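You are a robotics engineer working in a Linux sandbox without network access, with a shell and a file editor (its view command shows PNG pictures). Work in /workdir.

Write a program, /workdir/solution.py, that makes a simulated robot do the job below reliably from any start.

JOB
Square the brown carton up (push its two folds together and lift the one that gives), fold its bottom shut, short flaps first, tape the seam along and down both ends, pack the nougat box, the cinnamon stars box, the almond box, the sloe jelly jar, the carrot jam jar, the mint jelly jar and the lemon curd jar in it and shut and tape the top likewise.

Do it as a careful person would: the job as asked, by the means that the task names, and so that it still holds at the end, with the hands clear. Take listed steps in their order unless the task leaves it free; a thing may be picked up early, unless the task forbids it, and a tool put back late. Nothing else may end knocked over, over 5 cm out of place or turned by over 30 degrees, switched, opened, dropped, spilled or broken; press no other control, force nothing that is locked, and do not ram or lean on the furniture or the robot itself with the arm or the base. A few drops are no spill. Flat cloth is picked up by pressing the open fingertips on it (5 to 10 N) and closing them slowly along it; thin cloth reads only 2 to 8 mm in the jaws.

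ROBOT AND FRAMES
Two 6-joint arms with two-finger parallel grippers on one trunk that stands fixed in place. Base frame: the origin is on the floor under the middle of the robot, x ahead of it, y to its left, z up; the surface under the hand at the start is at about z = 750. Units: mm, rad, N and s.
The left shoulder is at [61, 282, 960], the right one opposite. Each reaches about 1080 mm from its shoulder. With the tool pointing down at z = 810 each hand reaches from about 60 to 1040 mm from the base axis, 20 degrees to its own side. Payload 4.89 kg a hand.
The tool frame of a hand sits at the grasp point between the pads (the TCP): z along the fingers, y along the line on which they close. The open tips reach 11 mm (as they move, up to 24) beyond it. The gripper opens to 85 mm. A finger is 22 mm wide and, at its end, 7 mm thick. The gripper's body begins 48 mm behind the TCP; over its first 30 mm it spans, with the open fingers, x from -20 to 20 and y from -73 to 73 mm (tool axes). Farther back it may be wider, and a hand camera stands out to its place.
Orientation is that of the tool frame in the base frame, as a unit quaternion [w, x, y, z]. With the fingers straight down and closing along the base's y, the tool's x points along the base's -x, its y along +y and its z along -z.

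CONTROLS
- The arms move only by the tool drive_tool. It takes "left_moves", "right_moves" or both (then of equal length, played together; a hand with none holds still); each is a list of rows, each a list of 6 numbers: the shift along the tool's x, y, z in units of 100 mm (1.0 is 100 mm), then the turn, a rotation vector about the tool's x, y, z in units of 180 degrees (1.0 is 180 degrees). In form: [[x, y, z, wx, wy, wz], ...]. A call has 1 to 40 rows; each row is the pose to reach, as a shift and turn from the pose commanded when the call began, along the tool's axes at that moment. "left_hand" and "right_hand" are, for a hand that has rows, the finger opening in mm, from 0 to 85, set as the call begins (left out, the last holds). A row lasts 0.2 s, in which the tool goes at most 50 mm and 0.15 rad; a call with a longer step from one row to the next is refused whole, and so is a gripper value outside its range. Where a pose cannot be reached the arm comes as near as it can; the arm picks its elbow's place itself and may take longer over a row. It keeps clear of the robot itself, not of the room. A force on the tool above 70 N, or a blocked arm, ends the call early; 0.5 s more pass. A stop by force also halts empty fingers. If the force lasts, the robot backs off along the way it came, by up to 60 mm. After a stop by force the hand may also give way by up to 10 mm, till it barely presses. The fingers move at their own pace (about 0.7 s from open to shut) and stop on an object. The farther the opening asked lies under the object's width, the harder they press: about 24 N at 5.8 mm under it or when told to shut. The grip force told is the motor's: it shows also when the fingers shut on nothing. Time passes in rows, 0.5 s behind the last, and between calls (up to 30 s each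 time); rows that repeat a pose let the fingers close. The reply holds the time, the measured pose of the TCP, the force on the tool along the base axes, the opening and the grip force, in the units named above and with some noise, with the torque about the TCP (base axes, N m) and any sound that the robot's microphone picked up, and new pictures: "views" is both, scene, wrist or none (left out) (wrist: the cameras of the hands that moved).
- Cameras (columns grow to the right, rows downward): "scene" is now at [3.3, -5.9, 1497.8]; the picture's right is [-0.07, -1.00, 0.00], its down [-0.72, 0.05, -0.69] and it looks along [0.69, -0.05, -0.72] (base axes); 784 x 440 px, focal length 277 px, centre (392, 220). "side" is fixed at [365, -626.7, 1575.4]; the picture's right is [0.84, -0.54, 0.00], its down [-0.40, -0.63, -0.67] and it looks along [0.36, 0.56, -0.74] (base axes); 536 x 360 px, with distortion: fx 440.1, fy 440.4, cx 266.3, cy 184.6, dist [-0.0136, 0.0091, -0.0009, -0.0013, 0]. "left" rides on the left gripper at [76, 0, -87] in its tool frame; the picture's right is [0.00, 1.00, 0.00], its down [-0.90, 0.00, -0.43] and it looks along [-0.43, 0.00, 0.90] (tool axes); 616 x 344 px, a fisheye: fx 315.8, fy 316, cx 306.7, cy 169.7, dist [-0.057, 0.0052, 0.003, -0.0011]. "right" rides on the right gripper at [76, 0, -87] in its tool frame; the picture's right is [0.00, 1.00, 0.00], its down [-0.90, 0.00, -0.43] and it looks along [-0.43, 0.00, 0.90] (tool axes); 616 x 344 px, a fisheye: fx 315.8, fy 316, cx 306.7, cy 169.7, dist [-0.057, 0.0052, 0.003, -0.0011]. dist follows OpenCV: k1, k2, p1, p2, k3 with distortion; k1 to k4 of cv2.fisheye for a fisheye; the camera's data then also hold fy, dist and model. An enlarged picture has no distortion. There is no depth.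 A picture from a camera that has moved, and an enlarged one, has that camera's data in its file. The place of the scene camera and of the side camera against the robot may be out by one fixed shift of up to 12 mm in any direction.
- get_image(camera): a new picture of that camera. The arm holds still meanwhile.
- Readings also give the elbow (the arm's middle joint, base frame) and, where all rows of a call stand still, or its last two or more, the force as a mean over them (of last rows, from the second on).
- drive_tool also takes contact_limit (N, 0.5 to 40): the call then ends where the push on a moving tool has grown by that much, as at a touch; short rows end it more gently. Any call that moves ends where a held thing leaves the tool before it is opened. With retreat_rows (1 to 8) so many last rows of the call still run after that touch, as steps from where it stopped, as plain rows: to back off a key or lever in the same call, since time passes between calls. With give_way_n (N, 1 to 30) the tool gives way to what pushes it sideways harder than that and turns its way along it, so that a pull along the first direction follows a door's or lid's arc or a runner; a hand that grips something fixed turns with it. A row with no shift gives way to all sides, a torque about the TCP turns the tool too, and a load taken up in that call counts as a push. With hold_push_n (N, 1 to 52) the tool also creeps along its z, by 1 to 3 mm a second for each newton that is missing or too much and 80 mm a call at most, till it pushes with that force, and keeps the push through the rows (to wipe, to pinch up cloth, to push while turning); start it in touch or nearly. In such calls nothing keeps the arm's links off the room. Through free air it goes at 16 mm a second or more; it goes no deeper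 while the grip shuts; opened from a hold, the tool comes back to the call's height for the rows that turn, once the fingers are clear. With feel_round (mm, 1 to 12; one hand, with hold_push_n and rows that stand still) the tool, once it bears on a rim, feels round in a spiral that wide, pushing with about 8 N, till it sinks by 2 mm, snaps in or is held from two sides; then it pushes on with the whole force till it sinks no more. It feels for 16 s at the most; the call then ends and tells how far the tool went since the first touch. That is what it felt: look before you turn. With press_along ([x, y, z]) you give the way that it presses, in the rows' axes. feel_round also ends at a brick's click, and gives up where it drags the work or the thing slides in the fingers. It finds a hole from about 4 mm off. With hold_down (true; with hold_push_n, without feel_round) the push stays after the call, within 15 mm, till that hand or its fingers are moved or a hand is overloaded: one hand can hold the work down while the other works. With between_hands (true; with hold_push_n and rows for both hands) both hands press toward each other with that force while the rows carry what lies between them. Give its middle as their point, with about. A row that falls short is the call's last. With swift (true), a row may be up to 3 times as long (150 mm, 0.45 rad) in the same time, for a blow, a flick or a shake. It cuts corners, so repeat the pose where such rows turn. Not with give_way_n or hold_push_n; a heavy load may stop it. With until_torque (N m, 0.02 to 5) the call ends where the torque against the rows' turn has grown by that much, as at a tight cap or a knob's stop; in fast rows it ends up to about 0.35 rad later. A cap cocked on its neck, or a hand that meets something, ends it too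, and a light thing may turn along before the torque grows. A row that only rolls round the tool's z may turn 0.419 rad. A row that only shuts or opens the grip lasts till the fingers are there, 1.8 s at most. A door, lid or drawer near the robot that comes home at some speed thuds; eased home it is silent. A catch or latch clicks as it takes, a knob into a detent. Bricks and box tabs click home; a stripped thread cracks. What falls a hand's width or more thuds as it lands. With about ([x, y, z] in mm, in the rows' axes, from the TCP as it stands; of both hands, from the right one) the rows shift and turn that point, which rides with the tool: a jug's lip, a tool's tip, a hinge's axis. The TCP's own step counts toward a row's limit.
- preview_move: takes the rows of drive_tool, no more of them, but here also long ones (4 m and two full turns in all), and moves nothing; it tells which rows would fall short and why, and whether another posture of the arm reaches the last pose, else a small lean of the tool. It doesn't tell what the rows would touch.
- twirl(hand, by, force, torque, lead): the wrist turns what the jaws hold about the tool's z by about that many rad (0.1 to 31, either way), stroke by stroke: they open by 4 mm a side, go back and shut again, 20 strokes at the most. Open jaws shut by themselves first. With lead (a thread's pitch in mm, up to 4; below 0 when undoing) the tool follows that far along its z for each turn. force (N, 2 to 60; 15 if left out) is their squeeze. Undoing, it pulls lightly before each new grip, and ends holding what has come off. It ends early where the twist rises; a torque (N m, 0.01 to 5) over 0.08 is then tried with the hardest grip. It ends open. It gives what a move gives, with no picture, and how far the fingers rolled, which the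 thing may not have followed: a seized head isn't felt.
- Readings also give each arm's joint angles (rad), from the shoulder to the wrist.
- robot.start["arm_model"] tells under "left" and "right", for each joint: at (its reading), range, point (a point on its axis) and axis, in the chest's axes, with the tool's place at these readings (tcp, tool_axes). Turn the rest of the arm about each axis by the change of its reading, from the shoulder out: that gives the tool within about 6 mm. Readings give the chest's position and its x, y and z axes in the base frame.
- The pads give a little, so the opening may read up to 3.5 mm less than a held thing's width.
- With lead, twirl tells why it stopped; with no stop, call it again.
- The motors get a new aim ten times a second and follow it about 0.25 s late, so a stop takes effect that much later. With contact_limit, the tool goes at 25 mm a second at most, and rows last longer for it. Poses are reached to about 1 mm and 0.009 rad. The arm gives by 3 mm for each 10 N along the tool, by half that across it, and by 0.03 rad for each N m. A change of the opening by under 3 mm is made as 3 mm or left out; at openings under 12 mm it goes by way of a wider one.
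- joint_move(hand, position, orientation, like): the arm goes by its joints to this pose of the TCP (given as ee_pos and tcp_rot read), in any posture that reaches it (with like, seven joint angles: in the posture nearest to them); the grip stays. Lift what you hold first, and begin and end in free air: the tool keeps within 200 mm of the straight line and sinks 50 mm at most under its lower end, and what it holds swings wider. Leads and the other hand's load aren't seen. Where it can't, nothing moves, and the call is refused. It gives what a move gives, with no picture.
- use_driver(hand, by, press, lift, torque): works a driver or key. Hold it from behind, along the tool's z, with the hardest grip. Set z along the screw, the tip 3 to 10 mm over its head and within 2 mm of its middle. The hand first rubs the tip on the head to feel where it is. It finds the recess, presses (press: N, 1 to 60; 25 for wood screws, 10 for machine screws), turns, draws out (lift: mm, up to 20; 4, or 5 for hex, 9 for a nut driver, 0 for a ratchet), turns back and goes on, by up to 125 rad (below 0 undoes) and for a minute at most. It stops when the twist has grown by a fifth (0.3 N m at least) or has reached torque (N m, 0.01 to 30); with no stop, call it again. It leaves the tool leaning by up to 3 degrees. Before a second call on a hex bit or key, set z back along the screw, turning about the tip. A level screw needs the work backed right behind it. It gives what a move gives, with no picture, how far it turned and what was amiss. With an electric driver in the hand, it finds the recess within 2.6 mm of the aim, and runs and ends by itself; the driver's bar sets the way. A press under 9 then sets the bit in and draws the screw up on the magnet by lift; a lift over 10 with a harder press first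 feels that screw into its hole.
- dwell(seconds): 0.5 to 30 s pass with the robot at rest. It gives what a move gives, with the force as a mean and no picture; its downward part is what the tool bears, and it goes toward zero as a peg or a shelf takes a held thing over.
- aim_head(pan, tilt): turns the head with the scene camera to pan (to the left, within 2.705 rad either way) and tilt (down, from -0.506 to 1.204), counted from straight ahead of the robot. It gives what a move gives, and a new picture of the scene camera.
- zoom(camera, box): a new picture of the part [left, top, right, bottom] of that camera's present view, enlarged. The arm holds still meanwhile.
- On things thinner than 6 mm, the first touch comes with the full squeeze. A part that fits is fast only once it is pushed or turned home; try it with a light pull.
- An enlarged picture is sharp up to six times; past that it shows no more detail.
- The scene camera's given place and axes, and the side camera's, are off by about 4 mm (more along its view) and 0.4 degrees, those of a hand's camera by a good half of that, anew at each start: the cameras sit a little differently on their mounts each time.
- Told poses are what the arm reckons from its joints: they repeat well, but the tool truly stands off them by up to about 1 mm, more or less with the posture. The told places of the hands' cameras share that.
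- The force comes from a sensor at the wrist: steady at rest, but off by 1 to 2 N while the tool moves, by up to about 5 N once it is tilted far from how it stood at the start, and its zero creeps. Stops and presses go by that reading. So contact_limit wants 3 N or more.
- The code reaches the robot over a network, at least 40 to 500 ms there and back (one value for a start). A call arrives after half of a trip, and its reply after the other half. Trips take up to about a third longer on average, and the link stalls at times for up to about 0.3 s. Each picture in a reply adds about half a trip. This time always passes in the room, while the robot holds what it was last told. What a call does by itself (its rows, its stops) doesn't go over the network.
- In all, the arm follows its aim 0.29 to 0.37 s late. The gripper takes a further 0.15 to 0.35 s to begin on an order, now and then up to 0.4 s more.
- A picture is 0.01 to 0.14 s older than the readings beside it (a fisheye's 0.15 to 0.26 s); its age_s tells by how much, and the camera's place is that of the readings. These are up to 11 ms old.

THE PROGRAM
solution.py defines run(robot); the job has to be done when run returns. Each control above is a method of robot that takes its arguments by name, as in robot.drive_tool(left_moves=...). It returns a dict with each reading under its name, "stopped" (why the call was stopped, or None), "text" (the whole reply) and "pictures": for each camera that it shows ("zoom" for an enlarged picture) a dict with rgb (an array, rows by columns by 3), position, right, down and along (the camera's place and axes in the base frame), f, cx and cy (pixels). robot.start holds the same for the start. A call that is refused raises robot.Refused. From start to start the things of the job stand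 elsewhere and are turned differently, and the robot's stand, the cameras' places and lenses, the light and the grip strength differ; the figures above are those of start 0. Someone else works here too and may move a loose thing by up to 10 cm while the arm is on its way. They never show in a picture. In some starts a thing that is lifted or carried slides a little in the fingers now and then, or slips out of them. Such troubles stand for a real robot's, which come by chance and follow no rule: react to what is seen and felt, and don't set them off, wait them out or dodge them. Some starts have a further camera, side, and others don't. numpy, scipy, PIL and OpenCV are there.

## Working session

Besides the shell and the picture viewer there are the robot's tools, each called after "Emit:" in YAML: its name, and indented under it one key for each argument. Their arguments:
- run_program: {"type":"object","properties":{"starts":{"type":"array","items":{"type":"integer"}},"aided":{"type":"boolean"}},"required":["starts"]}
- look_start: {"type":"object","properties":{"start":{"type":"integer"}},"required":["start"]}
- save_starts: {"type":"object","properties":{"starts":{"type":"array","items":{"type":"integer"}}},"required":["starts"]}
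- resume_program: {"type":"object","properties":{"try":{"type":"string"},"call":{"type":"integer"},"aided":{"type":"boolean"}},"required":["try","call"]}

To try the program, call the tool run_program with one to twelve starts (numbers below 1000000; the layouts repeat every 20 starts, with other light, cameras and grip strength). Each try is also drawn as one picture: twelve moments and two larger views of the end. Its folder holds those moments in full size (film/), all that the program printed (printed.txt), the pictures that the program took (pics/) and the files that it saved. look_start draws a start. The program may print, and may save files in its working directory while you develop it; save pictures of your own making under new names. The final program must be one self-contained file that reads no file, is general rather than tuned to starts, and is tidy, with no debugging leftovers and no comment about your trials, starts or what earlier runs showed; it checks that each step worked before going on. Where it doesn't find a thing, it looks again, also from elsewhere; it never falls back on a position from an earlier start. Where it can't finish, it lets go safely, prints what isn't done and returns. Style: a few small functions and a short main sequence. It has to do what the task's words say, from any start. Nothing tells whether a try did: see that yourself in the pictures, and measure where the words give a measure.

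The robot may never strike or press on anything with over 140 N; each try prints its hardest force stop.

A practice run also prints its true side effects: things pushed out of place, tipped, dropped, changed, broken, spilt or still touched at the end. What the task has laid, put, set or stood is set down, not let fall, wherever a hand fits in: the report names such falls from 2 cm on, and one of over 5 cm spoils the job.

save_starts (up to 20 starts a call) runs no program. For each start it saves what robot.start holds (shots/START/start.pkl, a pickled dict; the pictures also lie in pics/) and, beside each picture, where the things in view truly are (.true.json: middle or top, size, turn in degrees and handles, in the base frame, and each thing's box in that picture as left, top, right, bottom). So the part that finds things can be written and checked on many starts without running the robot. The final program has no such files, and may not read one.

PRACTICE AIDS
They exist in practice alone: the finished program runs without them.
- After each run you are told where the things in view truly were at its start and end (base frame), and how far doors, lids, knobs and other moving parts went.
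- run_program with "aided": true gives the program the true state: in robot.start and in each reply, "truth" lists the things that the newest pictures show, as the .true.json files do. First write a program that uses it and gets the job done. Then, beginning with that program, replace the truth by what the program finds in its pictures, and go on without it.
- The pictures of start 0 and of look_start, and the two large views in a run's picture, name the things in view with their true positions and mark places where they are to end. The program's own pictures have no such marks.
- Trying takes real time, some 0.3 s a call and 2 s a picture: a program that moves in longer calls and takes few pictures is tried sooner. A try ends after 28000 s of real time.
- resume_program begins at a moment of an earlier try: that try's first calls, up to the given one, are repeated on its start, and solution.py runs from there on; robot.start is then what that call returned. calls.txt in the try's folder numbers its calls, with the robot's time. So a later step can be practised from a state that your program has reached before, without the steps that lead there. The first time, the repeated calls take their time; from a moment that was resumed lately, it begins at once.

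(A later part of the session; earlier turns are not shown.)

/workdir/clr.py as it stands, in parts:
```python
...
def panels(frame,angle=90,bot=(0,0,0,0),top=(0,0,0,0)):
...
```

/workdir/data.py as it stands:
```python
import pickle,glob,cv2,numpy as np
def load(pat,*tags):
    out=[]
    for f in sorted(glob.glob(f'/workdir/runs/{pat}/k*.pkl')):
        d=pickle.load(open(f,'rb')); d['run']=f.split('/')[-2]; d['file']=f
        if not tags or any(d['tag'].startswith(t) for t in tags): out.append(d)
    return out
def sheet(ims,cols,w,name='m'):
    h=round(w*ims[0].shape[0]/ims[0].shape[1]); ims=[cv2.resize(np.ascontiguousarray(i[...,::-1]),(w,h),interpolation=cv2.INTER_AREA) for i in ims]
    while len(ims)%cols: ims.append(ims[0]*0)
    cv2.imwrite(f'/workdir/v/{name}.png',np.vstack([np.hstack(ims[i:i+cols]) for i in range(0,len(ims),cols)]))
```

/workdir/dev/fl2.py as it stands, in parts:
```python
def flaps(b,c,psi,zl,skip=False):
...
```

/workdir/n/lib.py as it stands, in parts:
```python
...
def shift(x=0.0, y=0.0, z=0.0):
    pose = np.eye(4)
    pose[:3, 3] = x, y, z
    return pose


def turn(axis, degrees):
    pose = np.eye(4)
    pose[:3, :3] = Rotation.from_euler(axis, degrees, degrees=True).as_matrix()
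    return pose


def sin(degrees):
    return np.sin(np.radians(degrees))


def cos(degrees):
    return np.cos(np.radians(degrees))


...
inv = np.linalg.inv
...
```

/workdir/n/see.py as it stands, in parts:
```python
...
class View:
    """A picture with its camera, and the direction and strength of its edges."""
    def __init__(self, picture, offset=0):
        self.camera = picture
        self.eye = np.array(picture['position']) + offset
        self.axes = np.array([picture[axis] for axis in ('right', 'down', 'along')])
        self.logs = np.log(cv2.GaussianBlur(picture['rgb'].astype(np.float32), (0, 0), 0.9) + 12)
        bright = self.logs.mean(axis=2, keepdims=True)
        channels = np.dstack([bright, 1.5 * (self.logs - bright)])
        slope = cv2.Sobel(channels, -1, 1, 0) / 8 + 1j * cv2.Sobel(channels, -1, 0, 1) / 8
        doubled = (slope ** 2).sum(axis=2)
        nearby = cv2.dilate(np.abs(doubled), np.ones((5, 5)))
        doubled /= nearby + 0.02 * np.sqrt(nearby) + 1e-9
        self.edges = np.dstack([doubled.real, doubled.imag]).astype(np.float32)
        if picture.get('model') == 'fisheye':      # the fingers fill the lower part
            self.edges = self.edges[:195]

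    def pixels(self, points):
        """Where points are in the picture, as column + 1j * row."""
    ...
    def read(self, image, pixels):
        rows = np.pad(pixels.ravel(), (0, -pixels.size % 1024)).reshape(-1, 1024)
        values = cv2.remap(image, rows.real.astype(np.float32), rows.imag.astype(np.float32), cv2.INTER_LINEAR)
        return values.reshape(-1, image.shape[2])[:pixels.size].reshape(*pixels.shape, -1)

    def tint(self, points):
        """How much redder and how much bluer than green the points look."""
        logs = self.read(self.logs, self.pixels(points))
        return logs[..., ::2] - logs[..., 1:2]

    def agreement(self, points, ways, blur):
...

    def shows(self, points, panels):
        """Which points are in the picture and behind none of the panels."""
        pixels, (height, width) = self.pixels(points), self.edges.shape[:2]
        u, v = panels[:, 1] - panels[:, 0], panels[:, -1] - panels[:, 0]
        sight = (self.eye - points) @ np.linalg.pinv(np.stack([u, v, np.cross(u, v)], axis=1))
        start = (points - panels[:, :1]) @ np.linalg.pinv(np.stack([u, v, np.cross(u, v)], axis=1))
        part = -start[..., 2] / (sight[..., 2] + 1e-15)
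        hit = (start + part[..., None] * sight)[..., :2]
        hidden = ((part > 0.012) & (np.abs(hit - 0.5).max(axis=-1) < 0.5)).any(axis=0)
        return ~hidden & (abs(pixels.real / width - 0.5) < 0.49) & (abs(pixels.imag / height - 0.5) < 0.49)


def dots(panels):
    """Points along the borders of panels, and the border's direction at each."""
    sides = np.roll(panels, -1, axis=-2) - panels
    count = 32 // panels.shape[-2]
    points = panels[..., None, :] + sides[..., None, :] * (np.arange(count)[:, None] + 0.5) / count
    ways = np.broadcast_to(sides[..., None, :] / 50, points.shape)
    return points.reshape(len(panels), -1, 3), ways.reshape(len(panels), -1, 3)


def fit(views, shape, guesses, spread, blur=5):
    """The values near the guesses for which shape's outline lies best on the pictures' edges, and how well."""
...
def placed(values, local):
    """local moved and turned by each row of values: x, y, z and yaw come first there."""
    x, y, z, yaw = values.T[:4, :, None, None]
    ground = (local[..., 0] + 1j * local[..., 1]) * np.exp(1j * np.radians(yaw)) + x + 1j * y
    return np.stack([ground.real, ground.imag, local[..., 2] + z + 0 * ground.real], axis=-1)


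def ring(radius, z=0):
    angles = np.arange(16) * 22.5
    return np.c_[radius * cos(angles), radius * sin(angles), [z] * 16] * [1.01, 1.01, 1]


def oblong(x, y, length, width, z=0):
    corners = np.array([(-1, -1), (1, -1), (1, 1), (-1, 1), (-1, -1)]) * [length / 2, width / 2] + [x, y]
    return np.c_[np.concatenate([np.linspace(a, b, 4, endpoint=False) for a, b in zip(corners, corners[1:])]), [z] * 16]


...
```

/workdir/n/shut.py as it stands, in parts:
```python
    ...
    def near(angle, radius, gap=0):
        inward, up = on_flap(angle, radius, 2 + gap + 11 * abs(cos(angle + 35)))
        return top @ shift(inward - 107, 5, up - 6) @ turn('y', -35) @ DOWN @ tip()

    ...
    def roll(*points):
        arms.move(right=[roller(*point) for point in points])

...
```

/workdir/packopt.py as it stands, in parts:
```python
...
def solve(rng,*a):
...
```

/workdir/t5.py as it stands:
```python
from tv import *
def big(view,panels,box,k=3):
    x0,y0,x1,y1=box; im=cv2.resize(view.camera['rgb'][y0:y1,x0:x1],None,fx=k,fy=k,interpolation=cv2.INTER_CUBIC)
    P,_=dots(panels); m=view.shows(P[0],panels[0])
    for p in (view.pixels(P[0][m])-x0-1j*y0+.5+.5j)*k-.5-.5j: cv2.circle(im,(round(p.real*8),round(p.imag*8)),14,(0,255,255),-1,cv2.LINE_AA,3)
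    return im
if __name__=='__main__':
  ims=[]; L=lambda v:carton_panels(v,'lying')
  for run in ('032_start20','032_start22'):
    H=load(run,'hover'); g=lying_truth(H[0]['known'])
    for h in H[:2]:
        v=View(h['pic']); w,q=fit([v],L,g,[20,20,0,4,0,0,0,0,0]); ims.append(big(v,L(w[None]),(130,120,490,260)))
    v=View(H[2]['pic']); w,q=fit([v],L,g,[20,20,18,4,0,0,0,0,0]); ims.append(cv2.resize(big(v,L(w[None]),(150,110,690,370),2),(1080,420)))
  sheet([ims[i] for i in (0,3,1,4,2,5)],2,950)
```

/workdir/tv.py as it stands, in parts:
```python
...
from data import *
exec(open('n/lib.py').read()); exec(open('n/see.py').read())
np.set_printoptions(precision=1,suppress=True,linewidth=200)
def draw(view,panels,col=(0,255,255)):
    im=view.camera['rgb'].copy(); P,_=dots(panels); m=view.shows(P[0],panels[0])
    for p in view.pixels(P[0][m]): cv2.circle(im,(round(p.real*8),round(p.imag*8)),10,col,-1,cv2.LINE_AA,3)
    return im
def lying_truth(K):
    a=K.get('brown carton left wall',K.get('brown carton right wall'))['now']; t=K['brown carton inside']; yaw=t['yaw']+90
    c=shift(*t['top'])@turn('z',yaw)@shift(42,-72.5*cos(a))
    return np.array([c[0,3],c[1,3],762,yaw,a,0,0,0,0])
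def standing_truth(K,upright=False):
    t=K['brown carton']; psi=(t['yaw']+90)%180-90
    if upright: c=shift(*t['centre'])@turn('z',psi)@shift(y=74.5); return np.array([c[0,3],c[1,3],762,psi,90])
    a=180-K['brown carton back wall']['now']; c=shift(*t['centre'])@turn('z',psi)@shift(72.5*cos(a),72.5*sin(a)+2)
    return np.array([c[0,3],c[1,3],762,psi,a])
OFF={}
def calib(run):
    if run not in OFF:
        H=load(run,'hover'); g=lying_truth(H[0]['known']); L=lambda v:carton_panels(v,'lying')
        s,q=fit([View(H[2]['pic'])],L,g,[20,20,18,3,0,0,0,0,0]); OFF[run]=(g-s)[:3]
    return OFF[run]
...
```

View /workdir/v/m.png

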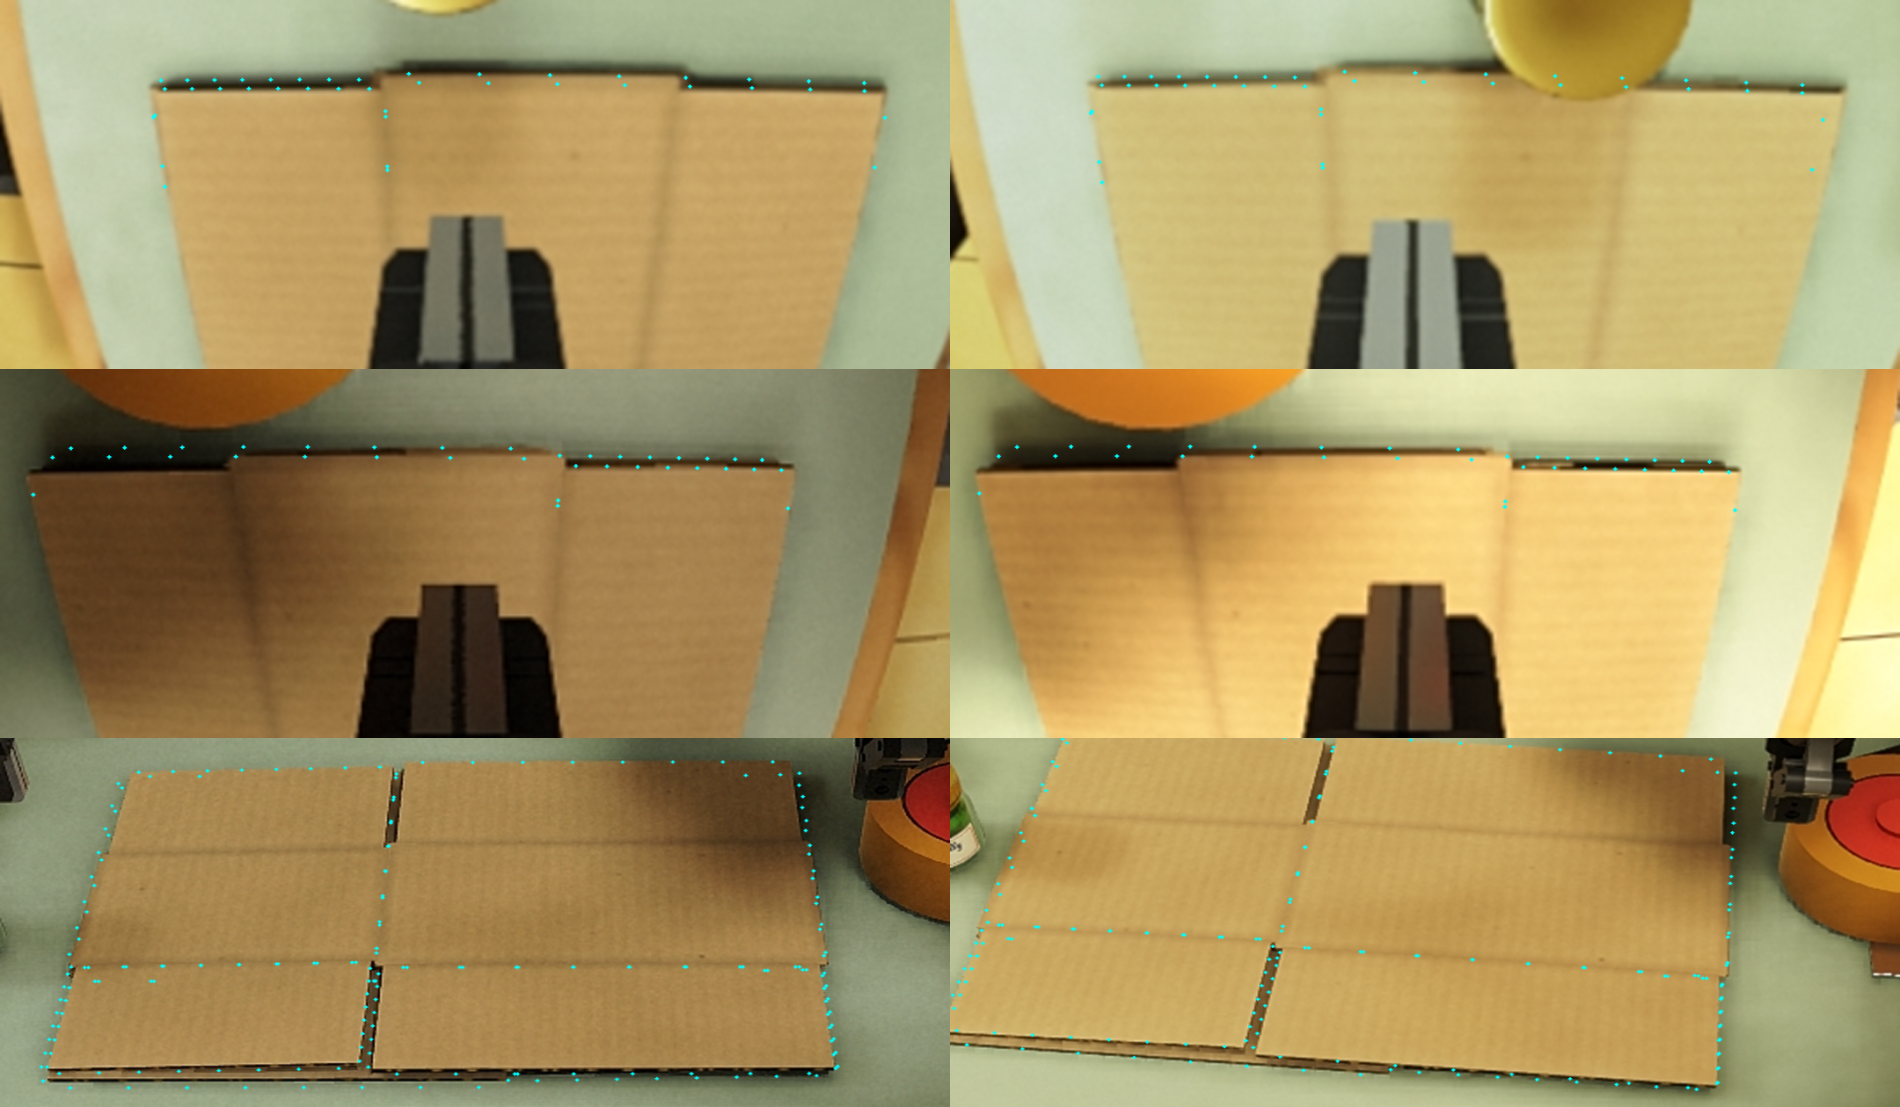

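```bash
cd /workdir && cat > t6.py <<'E'
from tv import *
from t5 import big
def gun_truth(K):
    t=K['red tape gun']; return shift(*t['centre'][:2],791)@turn('z',t['yaw'])@shift(142,-50.5)
if __name__=='__main__':
  ims=[]
  for d in load('032*','gun'):
    v=View(d['pic']); G=gun_truth(d['known']); hub=(G@[-104,61.5,29,1])[:3]
    v.edges=np.pad(v.edges,((0,0),(0,0),(0,0)))
    sh=lambda V_:placed(V_,ring(1)[None,None]*V_[:,4,None,None,None])
    w,q=fit([v],sh,[*hub,0,37],[6,6,0,0,3]); w2,q2=fit([v],sh,[*hub,0,55],[6,6,0,0,3])
    H=(G@[-230,33.3,15,1])[:3]
    sh2=lambda V_:placed(V_,oblong(0,0,1,1)[None,None]*np.c_[V_[:,4],V_[:,5],0*V_[:,4]][:,None,None])
    w3,q3=fit([v],sh2,[*H,3,133,22],[0,6,0,3,10,4])
    print(d['run'][-2:],(w[:2]-hub[:2]),w[4].round(1),'%.2f'%q,(w2[:2]-hub[:2]),w2[4].round(1),'%.2f'%q2,'handle',w3[:2]-H[:2],w3[3:],'%.2f'%q3)
  for d in load('032*','jars'):
    v=View(d['pic']); s=''
    for n,t in d['known'].items():
        if 'jar' in n:
            c=np.array([*t['centre'][:2],826.]); p=v.pixels(c[None])[0]
            if 40<p.imag<160 and 60<p.real<550:
                w,q=fit([v],sh,[*c,0,22],[6,6,0,0,2]); s+=f' | {w[:2]-c[:2]} r{w[4]:.1f} q{q:.2f}'
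    print(d['run'][-2:],s)
E
python3 t6.py
```

```text
20 [-5.  -4.1] 36.7 0.65 [-4.9 -4.4] 52.9 0.70 handle [ 0.  -2.6] [  3.4 128.7  21. ] 0.64
21 [-4.1 -5.2] 35.4 0.70 [-5.4 -5.8] 51.3 0.70 handle [ 0.  -2.3] [  2.7 132.4  20.3] 0.65
23 [-5.3 -0.4] 35.3 0.70 [-6.5 -1.1] 51.1 0.69 handle [0. 2.] [  3.  129.5  20.6] 0.65
24 [-4.  -3.4] 37.1 0.65 [-4.3 -3.8] 53.0 0.68 handle [ 0.  -1.4] [  2.8 129.7  21.1] 0.62
28 [-0.6 -1.4] 37.0 0.67 [-1.1 -1.6] 52.6 0.68 handle [0.  2.2] [  3.2 136.6  17.2] 0.60
35 [-4.2 -2.9] 37.2 0.68 [-4.9 -3.3] 52.8 0.70 handle [ 0.  -1.2] [  3.1 129.1  21. ] 0.65
36 [-3.   0.3] 37.4 0.68 [-3.9 -0. ] 53.0 0.67 handle [0.  1.8] [  2.9 130.6  21. ] 0.63
38 [-4.5 -4.1] 35.9 0.72 [-5.1 -4.3] 51.4 0.70 handle [ 0. -1.] [  2.9 131.6  20.6] 0.66
20  | [0.7 1.6] r22.4 q0.59 | [ 0.8 -1.3] r22.1 q0.56
20  | [-0.1  0.9] r21.9 q0.51 | [-0.1 -1.4] r22.1 q0.50
21 
21 
23  | [ 0.8 -1.2] r22.3 q0.49
23  | [0.4 0.2] r22.9 q0.46
24  | [-0.6  0.8] r22.7 q0.42
24  | [-0.8  2.6] r22.3 q0.42
28  | [-2.7 -3. ] r22.2 q0.56
28  | [-5.5 -3.6] r22.0 q0.53
35 
35 
36  | [ 1.2 -2.2] r22.3 q0.53
36  | [ 0.6 -3.1] r22.1 q0.46
38  | [-0.2 -0.7] r21.1 q0.52
38  | [-3.1 -1.7] r21.5 q0.48
```

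```bash
cd /workdir && cat > t7.py <<'E'
from tv import *
from t6 import gun_truth
np.set_printoptions(precision=2)
R={}
for d in load('03[02]*','survey','jars','gun','boxes','pre'):
    w=d['pic'].get('model')=='fisheye'
    if not w and d['tag']!='survey': continue
    v=View(d['pic'],0 if w else -calib(d['run']))
    pts={n:[*t['centre'][:2],826 if 'jar' in n else 822] for n,t in d['known'].items() if n.endswith(('jar','box')) and t['centre'][2]<797}
    if 'red tape gun' in d['known']: pts['hub']=(gun_truth(d['known'])@[-104+25,61.5,24,1])[:3]; pts['roll']=(gun_truth(d['known'])@[-104-47,61.5,24,1])[:3]
    if not w: g=lying_truth(d['known']); pts['card']=g[:3]+[0,0,8]; pts['board']=g[:3]+[-150,0,0]; pts['wood']=g[:3]+[-220,0,-12]
    for n,p in pts.items():
        p=np.array([p],float); px=v.pixels(p)[0]
        if w and not(10<px.imag<185 and 60<px.real<550): continue
        R.setdefault(('lid' if 'jar' in n else n,w),[]).append([*v.tint(p)[0],v.read(v.logs,v.pixels(p))[0].mean()])
for k in sorted(R): a=np.array(R[k]); print(k,len(a),'min',a.min(0),'med',np.median(a,0),'max',a.max(0))
E
python3 t7.py
```

```text
('almond box', False) 12 min [ 0.02 -0.8   4.21] med [ 0.22 -0.43  4.98] max [ 0.45 -0.15  5.35]
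('board', False) 12 min [-0.06 -0.42  4.68] med [-0.02 -0.23  5.06] max [ 0.2  -0.16  5.25]
('card', False) 12 min [ 0.16 -0.61  4.77] med [ 0.22 -0.5   4.95] max [ 0.27 -0.37  5.11]
('cinnamon stars box', False) 12 min [-0.55 -0.74  4.14] med [0.04 0.12 4.59] max [0.38 0.68 5.2 ]
('cinnamon stars box', True) 2 min [-0.52  0.57  4.04] med [-0.42  0.57  4.32] max [-0.33  0.58  4.59]
('hub', False) 12 min [-0.07 -1.14  3.72] med [ 0.57 -0.73  4.39] max [ 1.37 -0.28  4.82]
('hub', True) 8 min [ 0.88 -0.36  4.28] med [ 1.16 -0.3   4.42] max [ 1.37 -0.22  4.78]
('lid', False) 48 min [-0.07 -1.16  3.59] med [ 0.22 -0.58  4.8 ] max [ 0.4  -0.12  5.24]
('lid', True) 22 min [ 0.12 -1.03  4.4 ] med [ 0.24 -0.95  4.67] max [ 0.34 -0.85  5.02]
('nougat box', False) 12 min [-0.26 -0.68  3.64] med [ 0.82 -0.3   4.49] max [1.56 0.46 4.94]
('nougat box', True) 12 min [ 0.97 -0.31  3.78] med [ 1.41 -0.22  4.28] max [ 1.54 -0.18  4.69]
('roll', False) 12 min [ 0.36 -1.29  3.9 ] med [ 0.87 -0.57  4.41] max [ 1.36 -0.23  4.72]
('roll', True) 16 min [ 0.27 -1.35  4.3 ] med [ 0.42 -1.17  4.58] max [ 0.61 -0.93  4.9 ]
('wood', False) 12 min [ 0.2  -1.07  3.79] med [ 0.52 -0.79  4.29] max [ 0.69 -0.65  5.07]
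```

```bash
cd /workdir && sed -i 's/0 if w else -calib/0 if w else calib/' t7.py && python3 t7.py
```

```text
('almond box', False) 12 min [ 0.   -0.25  5.09] med [ 0.06 -0.17  5.22] max [ 0.1  -0.06  5.44]
('board', False) 12 min [-0.06 -0.29  5.  ] med [-0.03 -0.21  5.18] max [-0.   -0.11  5.31]
('card', False) 12 min [ 0.15 -0.61  4.77] med [ 0.22 -0.5   4.95] max [ 0.27 -0.37  5.11]
('cinnamon stars box', False) 12 min [-0.59  0.57  3.91] med [-0.53  0.68  4.39] max [-0.41  0.73  4.69]
('cinnamon stars box', True) 2 min [-0.52  0.57  4.04] med [-0.42  0.57  4.32] max [-0.33  0.58  4.59]
('hub', False) 12 min [ 1.19 -0.39  4.07] med [ 1.33 -0.28  4.3 ] max [ 1.41 -0.24  4.47]
('hub', True) 8 min [ 0.88 -0.36  4.28] med [ 1.16 -0.3   4.42] max [ 1.37 -0.22  4.78]
('lid', False) 48 min [ 0.19 -1.12  4.08] med [ 0.29 -0.98  4.47] max [ 0.39 -0.87  4.91]
('lid', True) 22 min [ 0.12 -1.03  4.4 ] med [ 0.24 -0.95  4.67] max [ 0.34 -0.85  5.02]
('nougat box', False) 12 min [ 1.4  -0.35  3.93] med [ 1.55 -0.26  4.13] max [ 1.64 -0.2   4.37]
('nougat box', True) 12 min [ 0.97 -0.31  3.78] med [ 1.41 -0.22  4.28] max [ 1.54 -0.18  4.69]
('roll', False) 12 min [ 0.35 -1.31  4.34] med [ 0.45 -1.21  4.59] max [ 0.53 -1.    4.77]
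('roll', True) 16 min [ 0.27 -1.35  4.3 ] med [ 0.42 -1.17  4.58] max [ 0.61 -0.93  4.9 ]
('wood', False) 12 min [ 0.59 -1.07  3.67] med [ 0.63 -0.97  3.98] max [ 0.7  -0.86  4.22]
```

```bash
cd /workdir && python3 - <<'E'
s=open('n/see.py').read()
a=s.index("    def shows("); b=s.index("def dots(")
s=s[:a]+'''    def shows(self, points, panels):
        """Which points are in the picture and behind none of the panels."""
        pixels, (height, width) = self.pixels(points), self.edges.shape[:2]
        u, v = panels[:, 1] - panels[:, 0], panels[:, -1] - panels[:, 0]
        to_panel = np.linalg.pinv(np.stack([u, v, np.cross(u, v)], axis=1))
        start, sight = (points - panels[:, :1]) @ to_panel, (self.eye - points) @ to_panel
        part = -start[..., 2] / (sight[..., 2] + 1e-15)
        hit = (start + part[..., None] * sight)[..., :2]
        hidden = ((part > 0.006) & (np.abs(hit - 0.5).max(axis=-1) < 0.5)).any(axis=0)
        return ~hidden & (abs(pixels.real / width - 0.5) < 0.49) & (abs(pixels.imag / height - 0.5) < 0.49)


'''+s[b:]
a=s.index("def ring(")
s=s[:a]+'''def ring(radius):
    angles = np.arange(16) * 22.5
    return 1.01 * radius * np.c_[cos(angles), sin(angles), 0 * angles]


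def oblong(length, width):
    corners = np.array([(-1, -1, 0), (1, -1, 0), (1, 1, 0), (-1, 1, 0), (-1, -1, 0)]) * [length / 2, width / 2, 0]
    return np.concatenate([np.linspace(a, b, 4, endpoint=False) for a, b in zip(corners, corners[1:])])


def carton_panels(values, posture):
    """Walls and flaps. values: x, y, z under the middle, yaw, the walls' angle, and how far the right,
    far, left and near upper flaps are folded. posture: 'lying', 'bottom up' or 'upright'."""
    short = 72.5 * np.exp(1j * np.radians(values[:, 4:5]))
    start = np.array([-105, 105, 105, -105]) + np.array([-1, -1, 1, 1]) * short
    end = np.roll(start, -1, axis=1)
    out = -1j * (end - start) / abs(end - start)
    a, b, hinge = start + 3.7 * out, end + 3.7 * out, np.array([48, 44, 48, 44]) + 0 * out.real
    ground, up = [np.stack([a, b, b, a], -1)], [np.stack([-hinge, -hinge, hinge, hinge], -1)]
    a, b = a + 2j * out, b - 2j * out
    for sign, fold in ((1, values[:, 5:9]), (-1, 0))[:1 if posture == 'upright' else 2]:
        reach, rim = -73.5 * sin(fold) * out, hinge + 2 * sin(fold)
        ground.append(np.stack([a, b, b + reach, a + reach], -1))
        up.append(sign * np.stack([rim, rim] + [rim + 73.5 * cos(fold)] * 2, -1))
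    ground, up = np.hstack(ground), np.hstack(up)
    if posture == 'lying':
        return placed(values, np.stack([-up, -ground.real, ground.imag + short.imag[..., None] + 3.7], -1))
    return placed(values, np.stack([ground.real, ground.imag, up + (50 if posture == 'upright' else 121.5)], -1))


# The tops of the loose things: outline, height, headings, and the tint with its leeway.
BOARD = 762
BOX, LID = oblong(62, 34)[None], ring(22.3)[None]
TOPS = {'nougat box': (BOX, 60, range(0, 180, 12), (1.3, -0.25), (0.55, 0.3)),
        'cinnamon stars box': (BOX, 60, range(0, 180, 12), (-0.5, 0.6), (0.35, 0.35)),
        'almond box': (BOX, 60, range(0, 180, 12), (0.08, -0.15), (0.1, 0.2)),
        'jar': (LID, 64, [0], (0.24, -0.9), (0.2, 0.35)),
        'tape gun': (np.stack([ring(55), ring(38), oblong(132, 21) + [-122, -28, -10]]), 53, range(-90, 91, 5),
                     (1.2, -0.3), (0.5, 0.3))}


def grid(middle, radius, step):
    steps = np.arange(-radius, radius + 1, step)
    x, y = (a.ravel() for a in np.meshgrid(steps, steps))
    return (np.c_[x, y, 0 * x] + middle)[np.hypot(x, y) <= radius]


def find_top(view, kind, near, within, others=(), depth=0):
    """The pose of the top that fits best near a place, leaving out the others' places, and how well it fits."""
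    outline, height, headings, tint, leeway = TOPS[kind]
    spots = grid([*near[:2], BOARD + height], within, 4)
    inner = spots[:, None] + ring(28 if kind == 'tape gun' else 11)[::2]
    spots = spots[(np.abs(view.tint(inner) - tint) < leeway).all(axis=2).mean(axis=1) > 0.8]
    for other in others:
        spots = spots[np.linalg.norm(spots[:, :2] - other[:2, 3], axis=1) > 30]
    if not len(spots):
        return None, 0
    values, score = fit([view], lambda values: placed(values, outline),
                        [(*spot, heading) for spot in spots for heading in headings], [3, 3, depth, 6 * (kind != 'jar')], 2.5)
    return shift(*values[:3]) @ turn('z', values[3]), score
'''
open('n/see.py','w').write(s)
E
cat > t8.py <<'E'
from tv import *
def yaw_of(p): return np.degrees(np.arctan2(p[1,0],p[0,0]))
for d in load('032*','survey'):
    v=View(d['pic'],calib(d['run'])); K=d['known']; s=d['run'][-2:]; others=[]; t0=time.time()
    c=lying_truth(K)[:3]
    for kind in ['tape gun','nougat box','cinnamon stars box','almond box']+['jar']*5:
        P,q=find_top(v,kind,c,520,others)
        if P is None: s+=' | none'; continue
        others.append(P)
        if kind=='tape gun':
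            t=K['red tape gun']; e=(inv(shift(*t['centre'])@turn('z',t['yaw']))@P); s+=f' gun {e[:2,3]} {yaw_of(e):.1f} q{q:.2f}'
        else:
            t=min((t for n,t in K.items() if kind in n),key=lambda t:np.linalg.norm(P[:2,3]-t['centre'][:2]))
            s+=f" |{P[:2,3]-t['centre'][:2]}"+(f" {(yaw_of(P)-t['yaw']+90)%180-90:.0f}" if 'box' in kind else '')+f" q{q*100:.0f}"
    print(s,'%.1fs'%(time.time()-t0))
E
python3 t8.py
```

```text
20 gun [36.9  7.6] 91.5 q0.52 |[-1.3 -1.2] -0 q64 |[-1.7 -1.6] -2 q48 |[-0.9 -3. ] 0 q48 |[0.9 0.1] q49 |[1.9 0.4] q48 |[ 0.7 -0.5] q46 |[-0.3 -1.2] q39 |[  60.8 -104.1] q28 5.3s
21 gun [38.3  8.1] -0.8 q0.55 |[ 0.7 -0.3] -1 q51 |[ 1.4 -1.5] -1 q54 |[ 2.5 -1.3] -0 q54 |[-1.5 -1.2] q51 |[-1.  -0.8] q49 |[-0.2  0.8] q46 |[-0.2  0.8] q43 |[  78.5 -446.6] q30 4.8s
22 gun [35.1  9.9] -1.0 q0.52 |[-4.   1.2] 0 q43 |[-4.6 -0.6] 0 q61 |[-4.6 -0.8] 1 q54 |[ 2.  -0.6] q49 |[ 1.1 -1.1] q48 |[ 1.4 -1.4] q43 |[ 0.2 -2.1] q39 |[ 73.2 -37.9] q28 5.6s
23 gun [38.4  9.3] 94.1 q0.51 |[-0.2  0.3] -0 q51 |[-0.3  0.5] -1 q52 |[-0.   0.4] 1 q52 |[-0.1 -1. ] q51 |[ 0.  -0.6] q43 |[ 1.  -0.5] q41 |[ 0.7 -0.3] q39 |[  56.4 -439.6] q27 5.6s
24 gun [40.3  7.9] -1.0 q0.55 |[ 0.2 -2.7] 1 q48 |[ 2.1 -1.7] -1 q62 |[ 2.9 -2.8] 0 q53 |[-1.3 -1.5] q44 |[-2.7 -0.8] q44 |[-1.  -0.9] q44 |[-2.7 -0.2] q44 |[ 83.3 -21.6] q29 4.9s
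25 gun [38.3  9.3] -0.8 q0.55 |[-2.9 -0. ] 4 q42 |[0.  1.4] -1 q44 |[-0.2  0.2] -0 q49 |[-0.8 -1. ] q51 |[ 1.5 -0.8] q45 |[-2.6 -0. ] q45 |[-1.3 -0.7] q42 |[87.4 62.6] q28 5.2s
28 gun [38.4  8.9] 91.1 q0.53 |[-1.7 -1.2] 1 q50 |[-1.   0.3] -1 q49 |[-263.6   21.6] -43 q50 |[-0.2 -1. ] q44 |[ 0.4 -0.8] q39 |[-2.  -1.4] q38 |[-1.5 -1.5] q29 |[  59.1 -688.7] q27 5.3s
31 gun [38.5  9.7] -1.4 q0.54 |[-0.8  1.3] -1 q43 |[-0.8  2.6] -1 q63 |[-88.7  -2.5] -31 q44 |[-0.6  0. ] q49 |[-2.2  0.2] q45 |[-1.5  0.7] q43 |[-1.8 -0.9] q35 |[ -24.3 -658.4] q29 5.2s
35 gun [38.6  9.5] 93.2 q0.51 |[0.4 0.2] 0 q44 |[-0.4 -0.2] 1 q58 |[ 1.3 -0.8] 1 q56 |[-1.4 -0.4] q50 |[-1.3 -1.7] q49 |[-0.8 -1.5] q48 |[ 1.  -0.3] q39 |[ 78.  -59.6] q25 5.4s
36 gun [38.1  9.1] -0.5 q0.54 |[-0.1 -1.8] 1 q46 |[ 1.2 -1.2] 0 q51 |[-12.7  13.7] 90 q30 |[-1.4 -1.4] q48 |[-0.6  0.2] q38 |[-1.1 -0.8] q37 |[-0.1  0.8] q35 |[ -2.1 -50.1] q25 3.4s
37 gun [38.2  9.1] -1.4 q0.56 |[-0.5  1.2] 1 q41 |[-2.   1.9] 1 q44 |[-0.1  0.9] 0 q56 |[-1.1 -0.6] q48 |[-1.3 -1. ] q45 |[-1.8 -0.1] q42 |[-0.9 -0.5] q41 |[ 163.8 -521.5] q25 5.7s
38 gun [39.7  8.7] -1.1 q0.55 |[ 1.9 -0. ] 1 q56 |[ 2.  -0.7] -0 q57 |[-176.3   39.8] 6 q37 |[-0.9 -1. ] q48 |[-1.3 -1. ] q43 |[-0.3 -0.3] q41 |[-0.7 -0.7] q39 |[107.5 -89.5] q29 3.9s
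```

```bash
cd /workdir && cat > t7.py <<'E'
from tv import *
from t6 import gun_truth
np.set_printoptions(precision=2)
R={}
for d in load('03[02]*','survey','jars','gun','boxes','pre','hover'):
    w=d['pic'].get('model')=='fisheye'
    if not w and d['tag']!='survey': continue
    v=View(d['pic'],0 if w else calib(d['run']))
    pts={n:[*t['centre'][:2],826 if 'jar' in n else 822] for n,t in d['known'].items() if n.endswith(('jar','box')) and t['centre'][2]<797}
    if 'red tape gun' in d['known']:
        G=gun_truth(d['known']); pts['hub']=(G@[-104+25,61.5,24,1])[:3]; pts['roll']=(G@[-104-47,61.5,24,1])[:3]; pts['handle']=(G@[-210,33.3,14,1])[:3]
    if not w: g=lying_truth(d['known']); pts['card']=g[:3]+[0,0,8]; pts['board']=g[:3]+[-150,0,0]; pts['wood']=g[:3]+[230,330,-12]
    for n,p in pts.items():
        p=np.array([p],float); px=v.pixels(p)[0]
        if w and not(20<px.imag<175 and 60<px.real<550): continue
        if n.endswith(('jar','box')): p=p+ring(10)[::2]
        for t in v.tint(p): R.setdefault(('lid' if 'jar' in n else n,w),[]).append([np.degrees(np.arctan2(t[1],t[0])),np.hypot(*t)])
for k in sorted(R): a=np.array(R[k]); print(k,len(a),'hue',np.percentile(a[:,0],[0,3,50,97,100]).round(),'sat',np.percentile(a[:,1],[0,3,50,97,100]))
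E
python3 t7.py
```

```text
('almond box', False) 96 hue [-86. -85. -71. -64. -60.] sat [0.05 0.06 0.19 0.27 0.28]
('board', False) 12 hue [-107. -107.  -99.  -92.  -91.] sat [0.11 0.14 0.21 0.29 0.29]
('card', False) 12 hue [-71. -71. -67. -63. -63.] sat [0.4  0.44 0.56 0.66 0.66]
('cinnamon stars box', False) 96 hue [117. 119. 128. 134. 136.] sat [0.67 0.74 0.81 0.91 0.94]
('cinnamon stars box', True) 16 hue [117. 117. 127. 134. 135.] sat [0.6  0.61 0.71 0.77 0.78]
('handle', False) 12 hue [-19. -19. -14. -11. -11.] sat [1.11 1.15 1.34 1.41 1.42]
('handle', True) 8 hue [-18. -17. -14. -12. -12.] sat [0.78 0.83 1.03 1.13 1.13]
('hub', False) 12 hue [-19. -18. -12. -10. -10.] sat [1.24 1.25 1.35 1.44 1.45]
('hub', True) 12 hue [-16. -16. -14. -11. -11.] sat [1.2  1.21 1.28 1.36 1.37]
('lid', False) 384 hue [-79. -78. -74. -68. -65.] sat [0.9  0.92 1.01 1.13 1.17]
('lid', True) 296 hue [-92. -83. -76. -71. -69.] sat [0.01 0.23 0.98 1.08 1.09]
('nougat box', False) 96 hue [-17. -15. -10.  -7.  -7.] sat [1.27 1.37 1.57 1.68 1.73]
('nougat box', True) 96 hue [-16. -14. -10.  -7.  -7.] sat [0.87 0.94 1.39 1.58 1.61]
('roll', False) 12 hue [-74. -74. -69. -63. -62.] sat [1.13 1.15 1.27 1.38 1.39]
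('roll', True) 28 hue [-78. -77. -70. -60. -59.] sat [1.07 1.08 1.2  1.36 1.4 ]
('wood', False) 12 hue [-79. -78. -70. -62. -61.] sat [0.56 0.57 0.68 1.14 1.15]
```

```bash
cd /workdir && python3 - <<'E'
s=open('n/see.py').read()
s=s.replace('''        """How much redder and how much bluer than green the points look."""
        logs = self.read(self.logs, self.pixels(points))
        return logs[..., ::2] - logs[..., 1:2]
''','''        """How much redder (real part) and bluer (imaginary part) than green the points look."""
        return self.read(self.logs, self.pixels(points)) @ [1, -1 - 1j, 1j]

    def coloured(self, points, colour):
        hue, leeway, palest, deepest = colour
        tint = self.tint(points) * np.exp(-1j * np.radians(hue))
        return (abs(np.angle(tint, deg=True)) < leeway) & (abs(tint) > palest) & (abs(tint) < deepest)
''').replace("0.02 * np.sqrt(nearby)","SOFT * np.sqrt(nearby)")
a=s.index("# The tops of the loose")
s=s[:a]+'''SOFT = 0.04
# Colours: hue, its leeway, least and most depth.
RED, BLUE, WHITE, GOLD = (-12, 16, 0.6, 3), (127, 30, 0.3, 3), (-65, 27, 0, 0.38), (-75, 11, 0.7, 1.3)
BOARD = 762
BOX, LID, HANDLE = oblong(62, 34), ring(22.3), oblong(132, 21) + [-122, -28, -10]
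# The tops of the loose things: outlines, points inside, their colour, height, and headings to try.
TOPS = {'nougat box': ([BOX], np.r_[0.78 * BOX, 0.35 * BOX], RED, 60, range(0, 180, 12)),
        'cinnamon stars box': ([BOX], np.r_[0.78 * BOX, 0.35 * BOX], BLUE, 60, range(0, 180, 12)),
        'almond box': ([BOX], np.r_[0.78 * BOX, 0.35 * BOX], WHITE, 60, range(0, 180, 12)),
        'jar': ([LID], 0.7 * LID, GOLD, 64, [0]),
        'tape gun': ([ring(55), ring(38), HANDLE], np.r_[ring(28), oblong(100, 6) + [-122, -28, -10]], RED, 53, range(0, 360, 3))}


def grid(middle, radius, step):
    steps = np.arange(-radius, radius + 1, step)
    x, y = (a.ravel() for a in np.meshgrid(steps, steps))
    return (np.c_[x, y, 0 * x] + middle)[np.hypot(x, y) <= radius]


def find_top(view, kind, near, within, others=(), depth=0):
    """The pose of the top that fits best near a place, leaving out the others' places, and how well it fits."""
    outlines, inside, colour, height, headings = TOPS[kind]
    spots = grid([*near[:2], BOARD + height], within, 4)
    for other in others:
        spots = spots[np.linalg.norm(spots[:, :2] - other[:2, 3], axis=1) > 30]
    spots = spots[view.coloured(spots[:, None] + ring(10)[::4], colour).sum(axis=1) > 2]
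    if not len(spots):
        return None, 0
    guesses = np.array([(*spot, heading) for spot in spots for heading in headings])
    share = view.coloured(placed(guesses, inside[None]), colour).mean(axis=(1, 2))
    values, score = fit([view], lambda values: placed(values, np.array(outlines)), guesses[share > share.max() - 0.1],
                        [3, 3, depth, 4 * (kind != 'jar')], 2.5)
    return shift(*values[:3]) @ turn('z', values[3]), score * share.max()
'''
open('n/see.py','w').write(s)
E
python3 t8.py
```

```text
20 gun [36.9  7.7] -1.3 q0.53 |[-1.4 -1. ] -1 q61 |[-1.8 -1.2] -2 q45 |[-1.1 -2.4] 1 q45 |[ 0.9 -0.5] q46 |[ 1.8 -0.3] q45 |[ 0.5 -1.3] q44 |[-0.7 -1.9] q37 |[-49.5 -25.5] q25 4.2s
21 gun [37.8 10.1] -0.8 q0.51 |[0.1 2.4] -1 q49 |[1.2 1.1] -1 q50 |[1.  1.4] 0 q49 |[-2.  -1.7] q47 |[-1.5 -2.4] q49 |[-2.1 -0.7] q44 |[-2.3 -0.1] q41 |[306.3 -53.2] q24 3.2s
22 gun [34.8  9.4] -1.2 q0.50 |[-4.   1.2] 0 q41 |[-4.6 -0.7] 0 q58 |[-4.5 -0.9] 1 q48 |[ 1.9 -0.7] q46 |[ 1.1 -1.1] q46 |[ 1.5 -1.6] q40 |[ 0.4 -2.1] q37 |[ -57.  -672.1] q24 3.5s
23 gun [38.1  9. ] -1.0 q0.50 |[-0.2  0.3] -0 q48 |[-0.4  0.6] -1 q49 |[-0.   0.4] 0 q49 |[-0.  -1.2] q48 |[ 0.  -0.9] q40 |[ 0.9 -0.7] q39 |[ 0.4 -0.5] q38 |[108.4 -30.5] q23 3.9s
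24 gun [40.1  8.1] -0.9 q0.52 |[ 0.4 -2.8] 1 q46 |[ 2.1 -1.8] -0 q59 |[ 2.9 -2.9] -0 q49 |[-1.4 -2. ] q42 |[-2.7 -1.4] q42 |[-2.7 -0.7] q42 |[-0.9 -1.5] q41 |[-474.6 -583.5] q27 3.5s
25 gun [38.4  9.5] -0.8 q0.52 |[-3.   0.2] 4 q40 |[-0.3  1.6] -1 q42 |[-0.4  0.6] -0 q46 |[-0.8 -1.2] q48 |[ 1.4 -1. ] q42 |[-2.9 -0.1] q43 |[-1.6 -1. ] q40 |[166.2  28. ] q22 3.6s
28 gun [38.   8.4] -1.1 q0.52 |[-1.7 -1.4] 1 q48 |[-1.   0.3] -1 q46 |[-1.1 -1. ] -0 q47 |[-0.1 -1.3] q41 |[ 0.5 -1.1] q37 |[-1.9 -1.6] q36 |[-1.5 -1.8] q27 |[-119.8 -475.9] q15 4.1s
31 gun [38.6  9.6] -1.4 q0.51 |[-0.8  1.2] -1 q41 |[-0.7  2.4] -1 q61 |[-0.2  0.6] -0 q45 |[-0.5  0. ] q47 |[-2.   0.2] q43 |[-1.3  0.6] q40 |[-1.5 -0.8] q33 |[304.6   8.3] q21 3.8s
35 gun [39.  9.] -1.0 q0.52 |[ 0.8 -0.5] 0 q42 |[ 0.2 -1. ] 1 q55 |[ 2.6 -1.6] 1 q52 |[-0.6 -0.4] q48 |[-0.6 -1. ] q47 |[-0.5 -0.9] q46 |[1.9 0.4] q38 |[-454.2 -364.2] q22 3.3s
36 gun [38.1  9.6] -0.5 q0.51 |[-0.1 -1. ] 1 q44 |[ 0.9 -0.4] 0 q47 |[ 1.3 -0.1] 1 q52 |[-1.4 -2.1] q46 |[-1.  -0.3] q36 |[-1.3 -1.5] q35 |[-0.6 -0. ] q33 |[ -4.4 -66.3] q23 3.0s
37 gun [38.   9.2] -1.3 q0.53 |[-0.9  1.2] 1 q40 |[-2.3  1.9] 1 q42 |[-0.2  0.9] 0 q49 |[-1.5 -0.3] q46 |[-1.6 -0.8] q43 |[-2. -0.] q40 |[-1.  -0.3] q38 |[-27.8 -11.8] q27 3.7s
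38 gun [39.6  8.6] -1.2 q0.52 |[ 1.8 -0. ] 1 q53 |[ 1.9 -0.6] -1 q54 |[ 2.6 -1.1] -0 q50 |[-0.9 -1.3] q46 |[-1.4 -1.3] q41 |[-0.4 -0.5] q39 |[-0.9 -1. ] q38 |[-230.4 -314.9] q22 3.3s
```

```bash
cd /workdir && sed -i 's/\[-122, -28, -10\]/[-125, -26.3, -10]/g' n/see.py && cat >> n/see.py <<'E'


def camera_offset(view, seen, true):
    """The shift of a camera by which its lines of sight to the seen points meet the true ones."""
    rays = [(point - view.eye) / np.linalg.norm(point - view.eye) for point in seen]
    across = [np.eye(3) - np.outer(ray, ray) for ray in rays]
    return np.linalg.solve(sum(across), sum(a @ (t - s) for a, t, s in zip(across, true, seen)))
E
python3 - <<'E'
s=open('/workdir/tv.py').read()
a=s.index("def calib("); b=s.index("if __name__")
s=s[:a]+'''def yaw_of(p): return np.degrees(np.arctan2(p[1,0],p[0,0]))
def calib(run):
    if run not in OFF:
        d=load(run,'survey')[0]; v=View(d['pic']); K=d['known']; t=K['red tape gun']
        hub=(shift(*t['centre'])@turn('z',t['yaw'])@[38.4,9.1,24,1])[:3]
        lid=min((np.array([*t['centre'][:2],826.]) for n,t in K.items() if 'jar' in n),key=lambda p:p[0])
        OFF[run]=camera_offset(v,[find_top(v,'tape gun',hub,30)[0][:3,3],find_top(v,'jar',lid,28)[0][:3,3]],[hub,lid])
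    return OFF[run]
'''
open('/workdir/tv.py','w').write(s)
E
cat > t9.py <<'E'
from tv import *
ims=[]
def flaps(K,end):
    return np.array([K.get(f'brown carton {w} {end} flap',{}).get('now',np.nan) for w in ('front','left','back','right')])
for run in sorted({d['run'] for d in load('032*','survey')}):
    o=calib(run); s=run[-2:]+' %s'%o.round()
    for d in load(run,'survey','tube','yawed','shorts','creased'):
        v=View(d['pic'],o); K=d['known']; tag=d['tag']
        if tag in ('survey','tube'):
            g=lying_truth(K); L=lambda v:carton_panels(v,'lying'); g0=g+[8,-9,0,2,4*(tag=='tube'),0,0,0,0]
            w,q=fit([v],L,g0,[25,25,0,6,10*(tag=='tube'),0,0,0,0]); s+=f' |{tag[0]} {(w-g)[[0,1,3,4]]} q{q*100:.0f}'
        else:
            if K['brown carton']['centre'][2]<870: continue
            g=standing_truth(K); L=lambda v:carton_panels(v,'bottom up')
            f={'yawed':[0,0,0,0],'shorts':[0,90,0,90],'creased':[45,88,45,88]}[tag]
            w,q=fit([v],L,[*(g+[10,-12,0,7,0])[:4],90,*f],[28,28,0,16,8]+([15,4,15,4] if tag=='creased' else [4]*4)); s+=f' |{tag[0]} {(w[:5]-g)[[0,1,3,4]]} q{q*100:.0f}'
            if tag=='creased': s+=' %s'%w[5:].round()
        if run[-2:] in ('20','28'): ims.append(draw(v,L(w[None])))
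    print(s)
sheet(ims[1:5]+ims[6:10],4,480)
E
python3 t9.py
```

```text
20 [ 5. 10. 11.] |s [ 0.5  1.  -0.4  0. ] q37 |t [ 1.4 -0.1 -0.5 -0.5] q34 |y [ 1.5 -0.4 -0.8  0.4] q25 |s [ 2.  -0.2 -0.9  0.7] q23 |c [ 2.9  0.9 -0.7 -1.3] q33 [45. 91. 73. 88.]
21 [-11.   2.   2.] |s [0.6 0.4 0.1 0. ] q37 |t [ 2.1 -0.3  0.2 -0.8] q34 |y [ 2.9  1.2  1.1 -2.9] q26 |s [-3.9 -2.  -0.8 -3.7] q25 |c [ 0.3 -1.3  0.6 -1.2] q30 [45. 87. 34. 87.]
22 [ -1. -10.   3.] |s [ 0.7  0.8 -0.4  0. ] q35 |t [ 0.1  0.6 -0.3  0.1] q31
23 [-3. -8.  3.] |s [0.4 0.5 0.1 0. ] q37 |t [ 0.4 -0.5 -0.1 -0.6] q34 |y [-0.2 -0.9  0.2  0.3] q24 |s [ 0.1 -2.9 -0.3  0.5] q22 |c [ 0.2 -0.4  0.4  0.5] q26 [47. 90. 29. 83.]
24 [ 3. -3. 10.] |s [0.6 0.7 0.1 0. ] q38 |t [-0.2  0.2 -0.3 -0.1] q34 |y [ 1.8  2.4  0.1 -0.3] q23 |s [ 1.4 -0.8 -1.3  1. ] q29 |c [ 0.5  1.3  0.8 -0.3] q25 [50. 95. 17. 86.]
25 [ 4. -3. 10.] |s [0.6 0.7 0.1 0. ] q37 |t [ 0.3 -0.2 -0.2 -0.6] q36
28 [ 2. -9. 11.] |s [ 1.1  0.4 -0.1  0. ] q35 |t [ 1.  -0.6 -0.2 -0.7] q34 |y [ 1.9  0.  -0.1 -0. ] q22 |s [ 0.4 -0.3  0.2  0.4] q23 |c [ 0.8 -0.5 -0.3  0. ] q25 [49. 74. 12. 79.]
31 [17. -8.  5.] |s [ 0.9 -0.6 -0.2  0. ] q36 |t [ 1.4 -0.2  0.5 -0.6] q33
35 [  0. -13.   4.] |s [ 0.1  0.7 -0.   0. ] q37 |t [ 0.4  0.  -0.1 -0.5] q33 |y [ 1.8  1.3  0.9 -0.2] q26 |s [-0.6 -1.   0.9 -0.3] q23 |c [ 1.1 -0.2  0.1 -0.7] q27 [47. 77. 32. 86.]
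36 [-7. -4.  6.] |s [0.7 0.7 0.3 0. ] q36 |t [ 0.1 -0.   0.1 -0.5] q32 |y [ 2.  -1.5 -0.5 -0.2] q29 |s [ 0.9 -0.2  0.4 -0.2] q23 |c [ 1.   0.1  0.1 -1.1] q25 [ 54.  74. -23.  64.]
37 [15.  3.  9.] |s [ 1.9  0.4 -0.2  0. ] q37 |t [ 1.   0.1 -0.2 -0.7] q36
38 [-0.  9.  8.] |s [ 0.6  0.7 -0.1  0. ] q38 |t [ 0.5  0.  -0.2 -0. ] q36 |y [ 1.5  1.6  0.7 -0.8] q24 |s [ 0.4 -0.9  0.8  0.5] q24 |c [ 0.9 -0.1  0.3  0.5] q33 [50. 92. 46. 88.]
```

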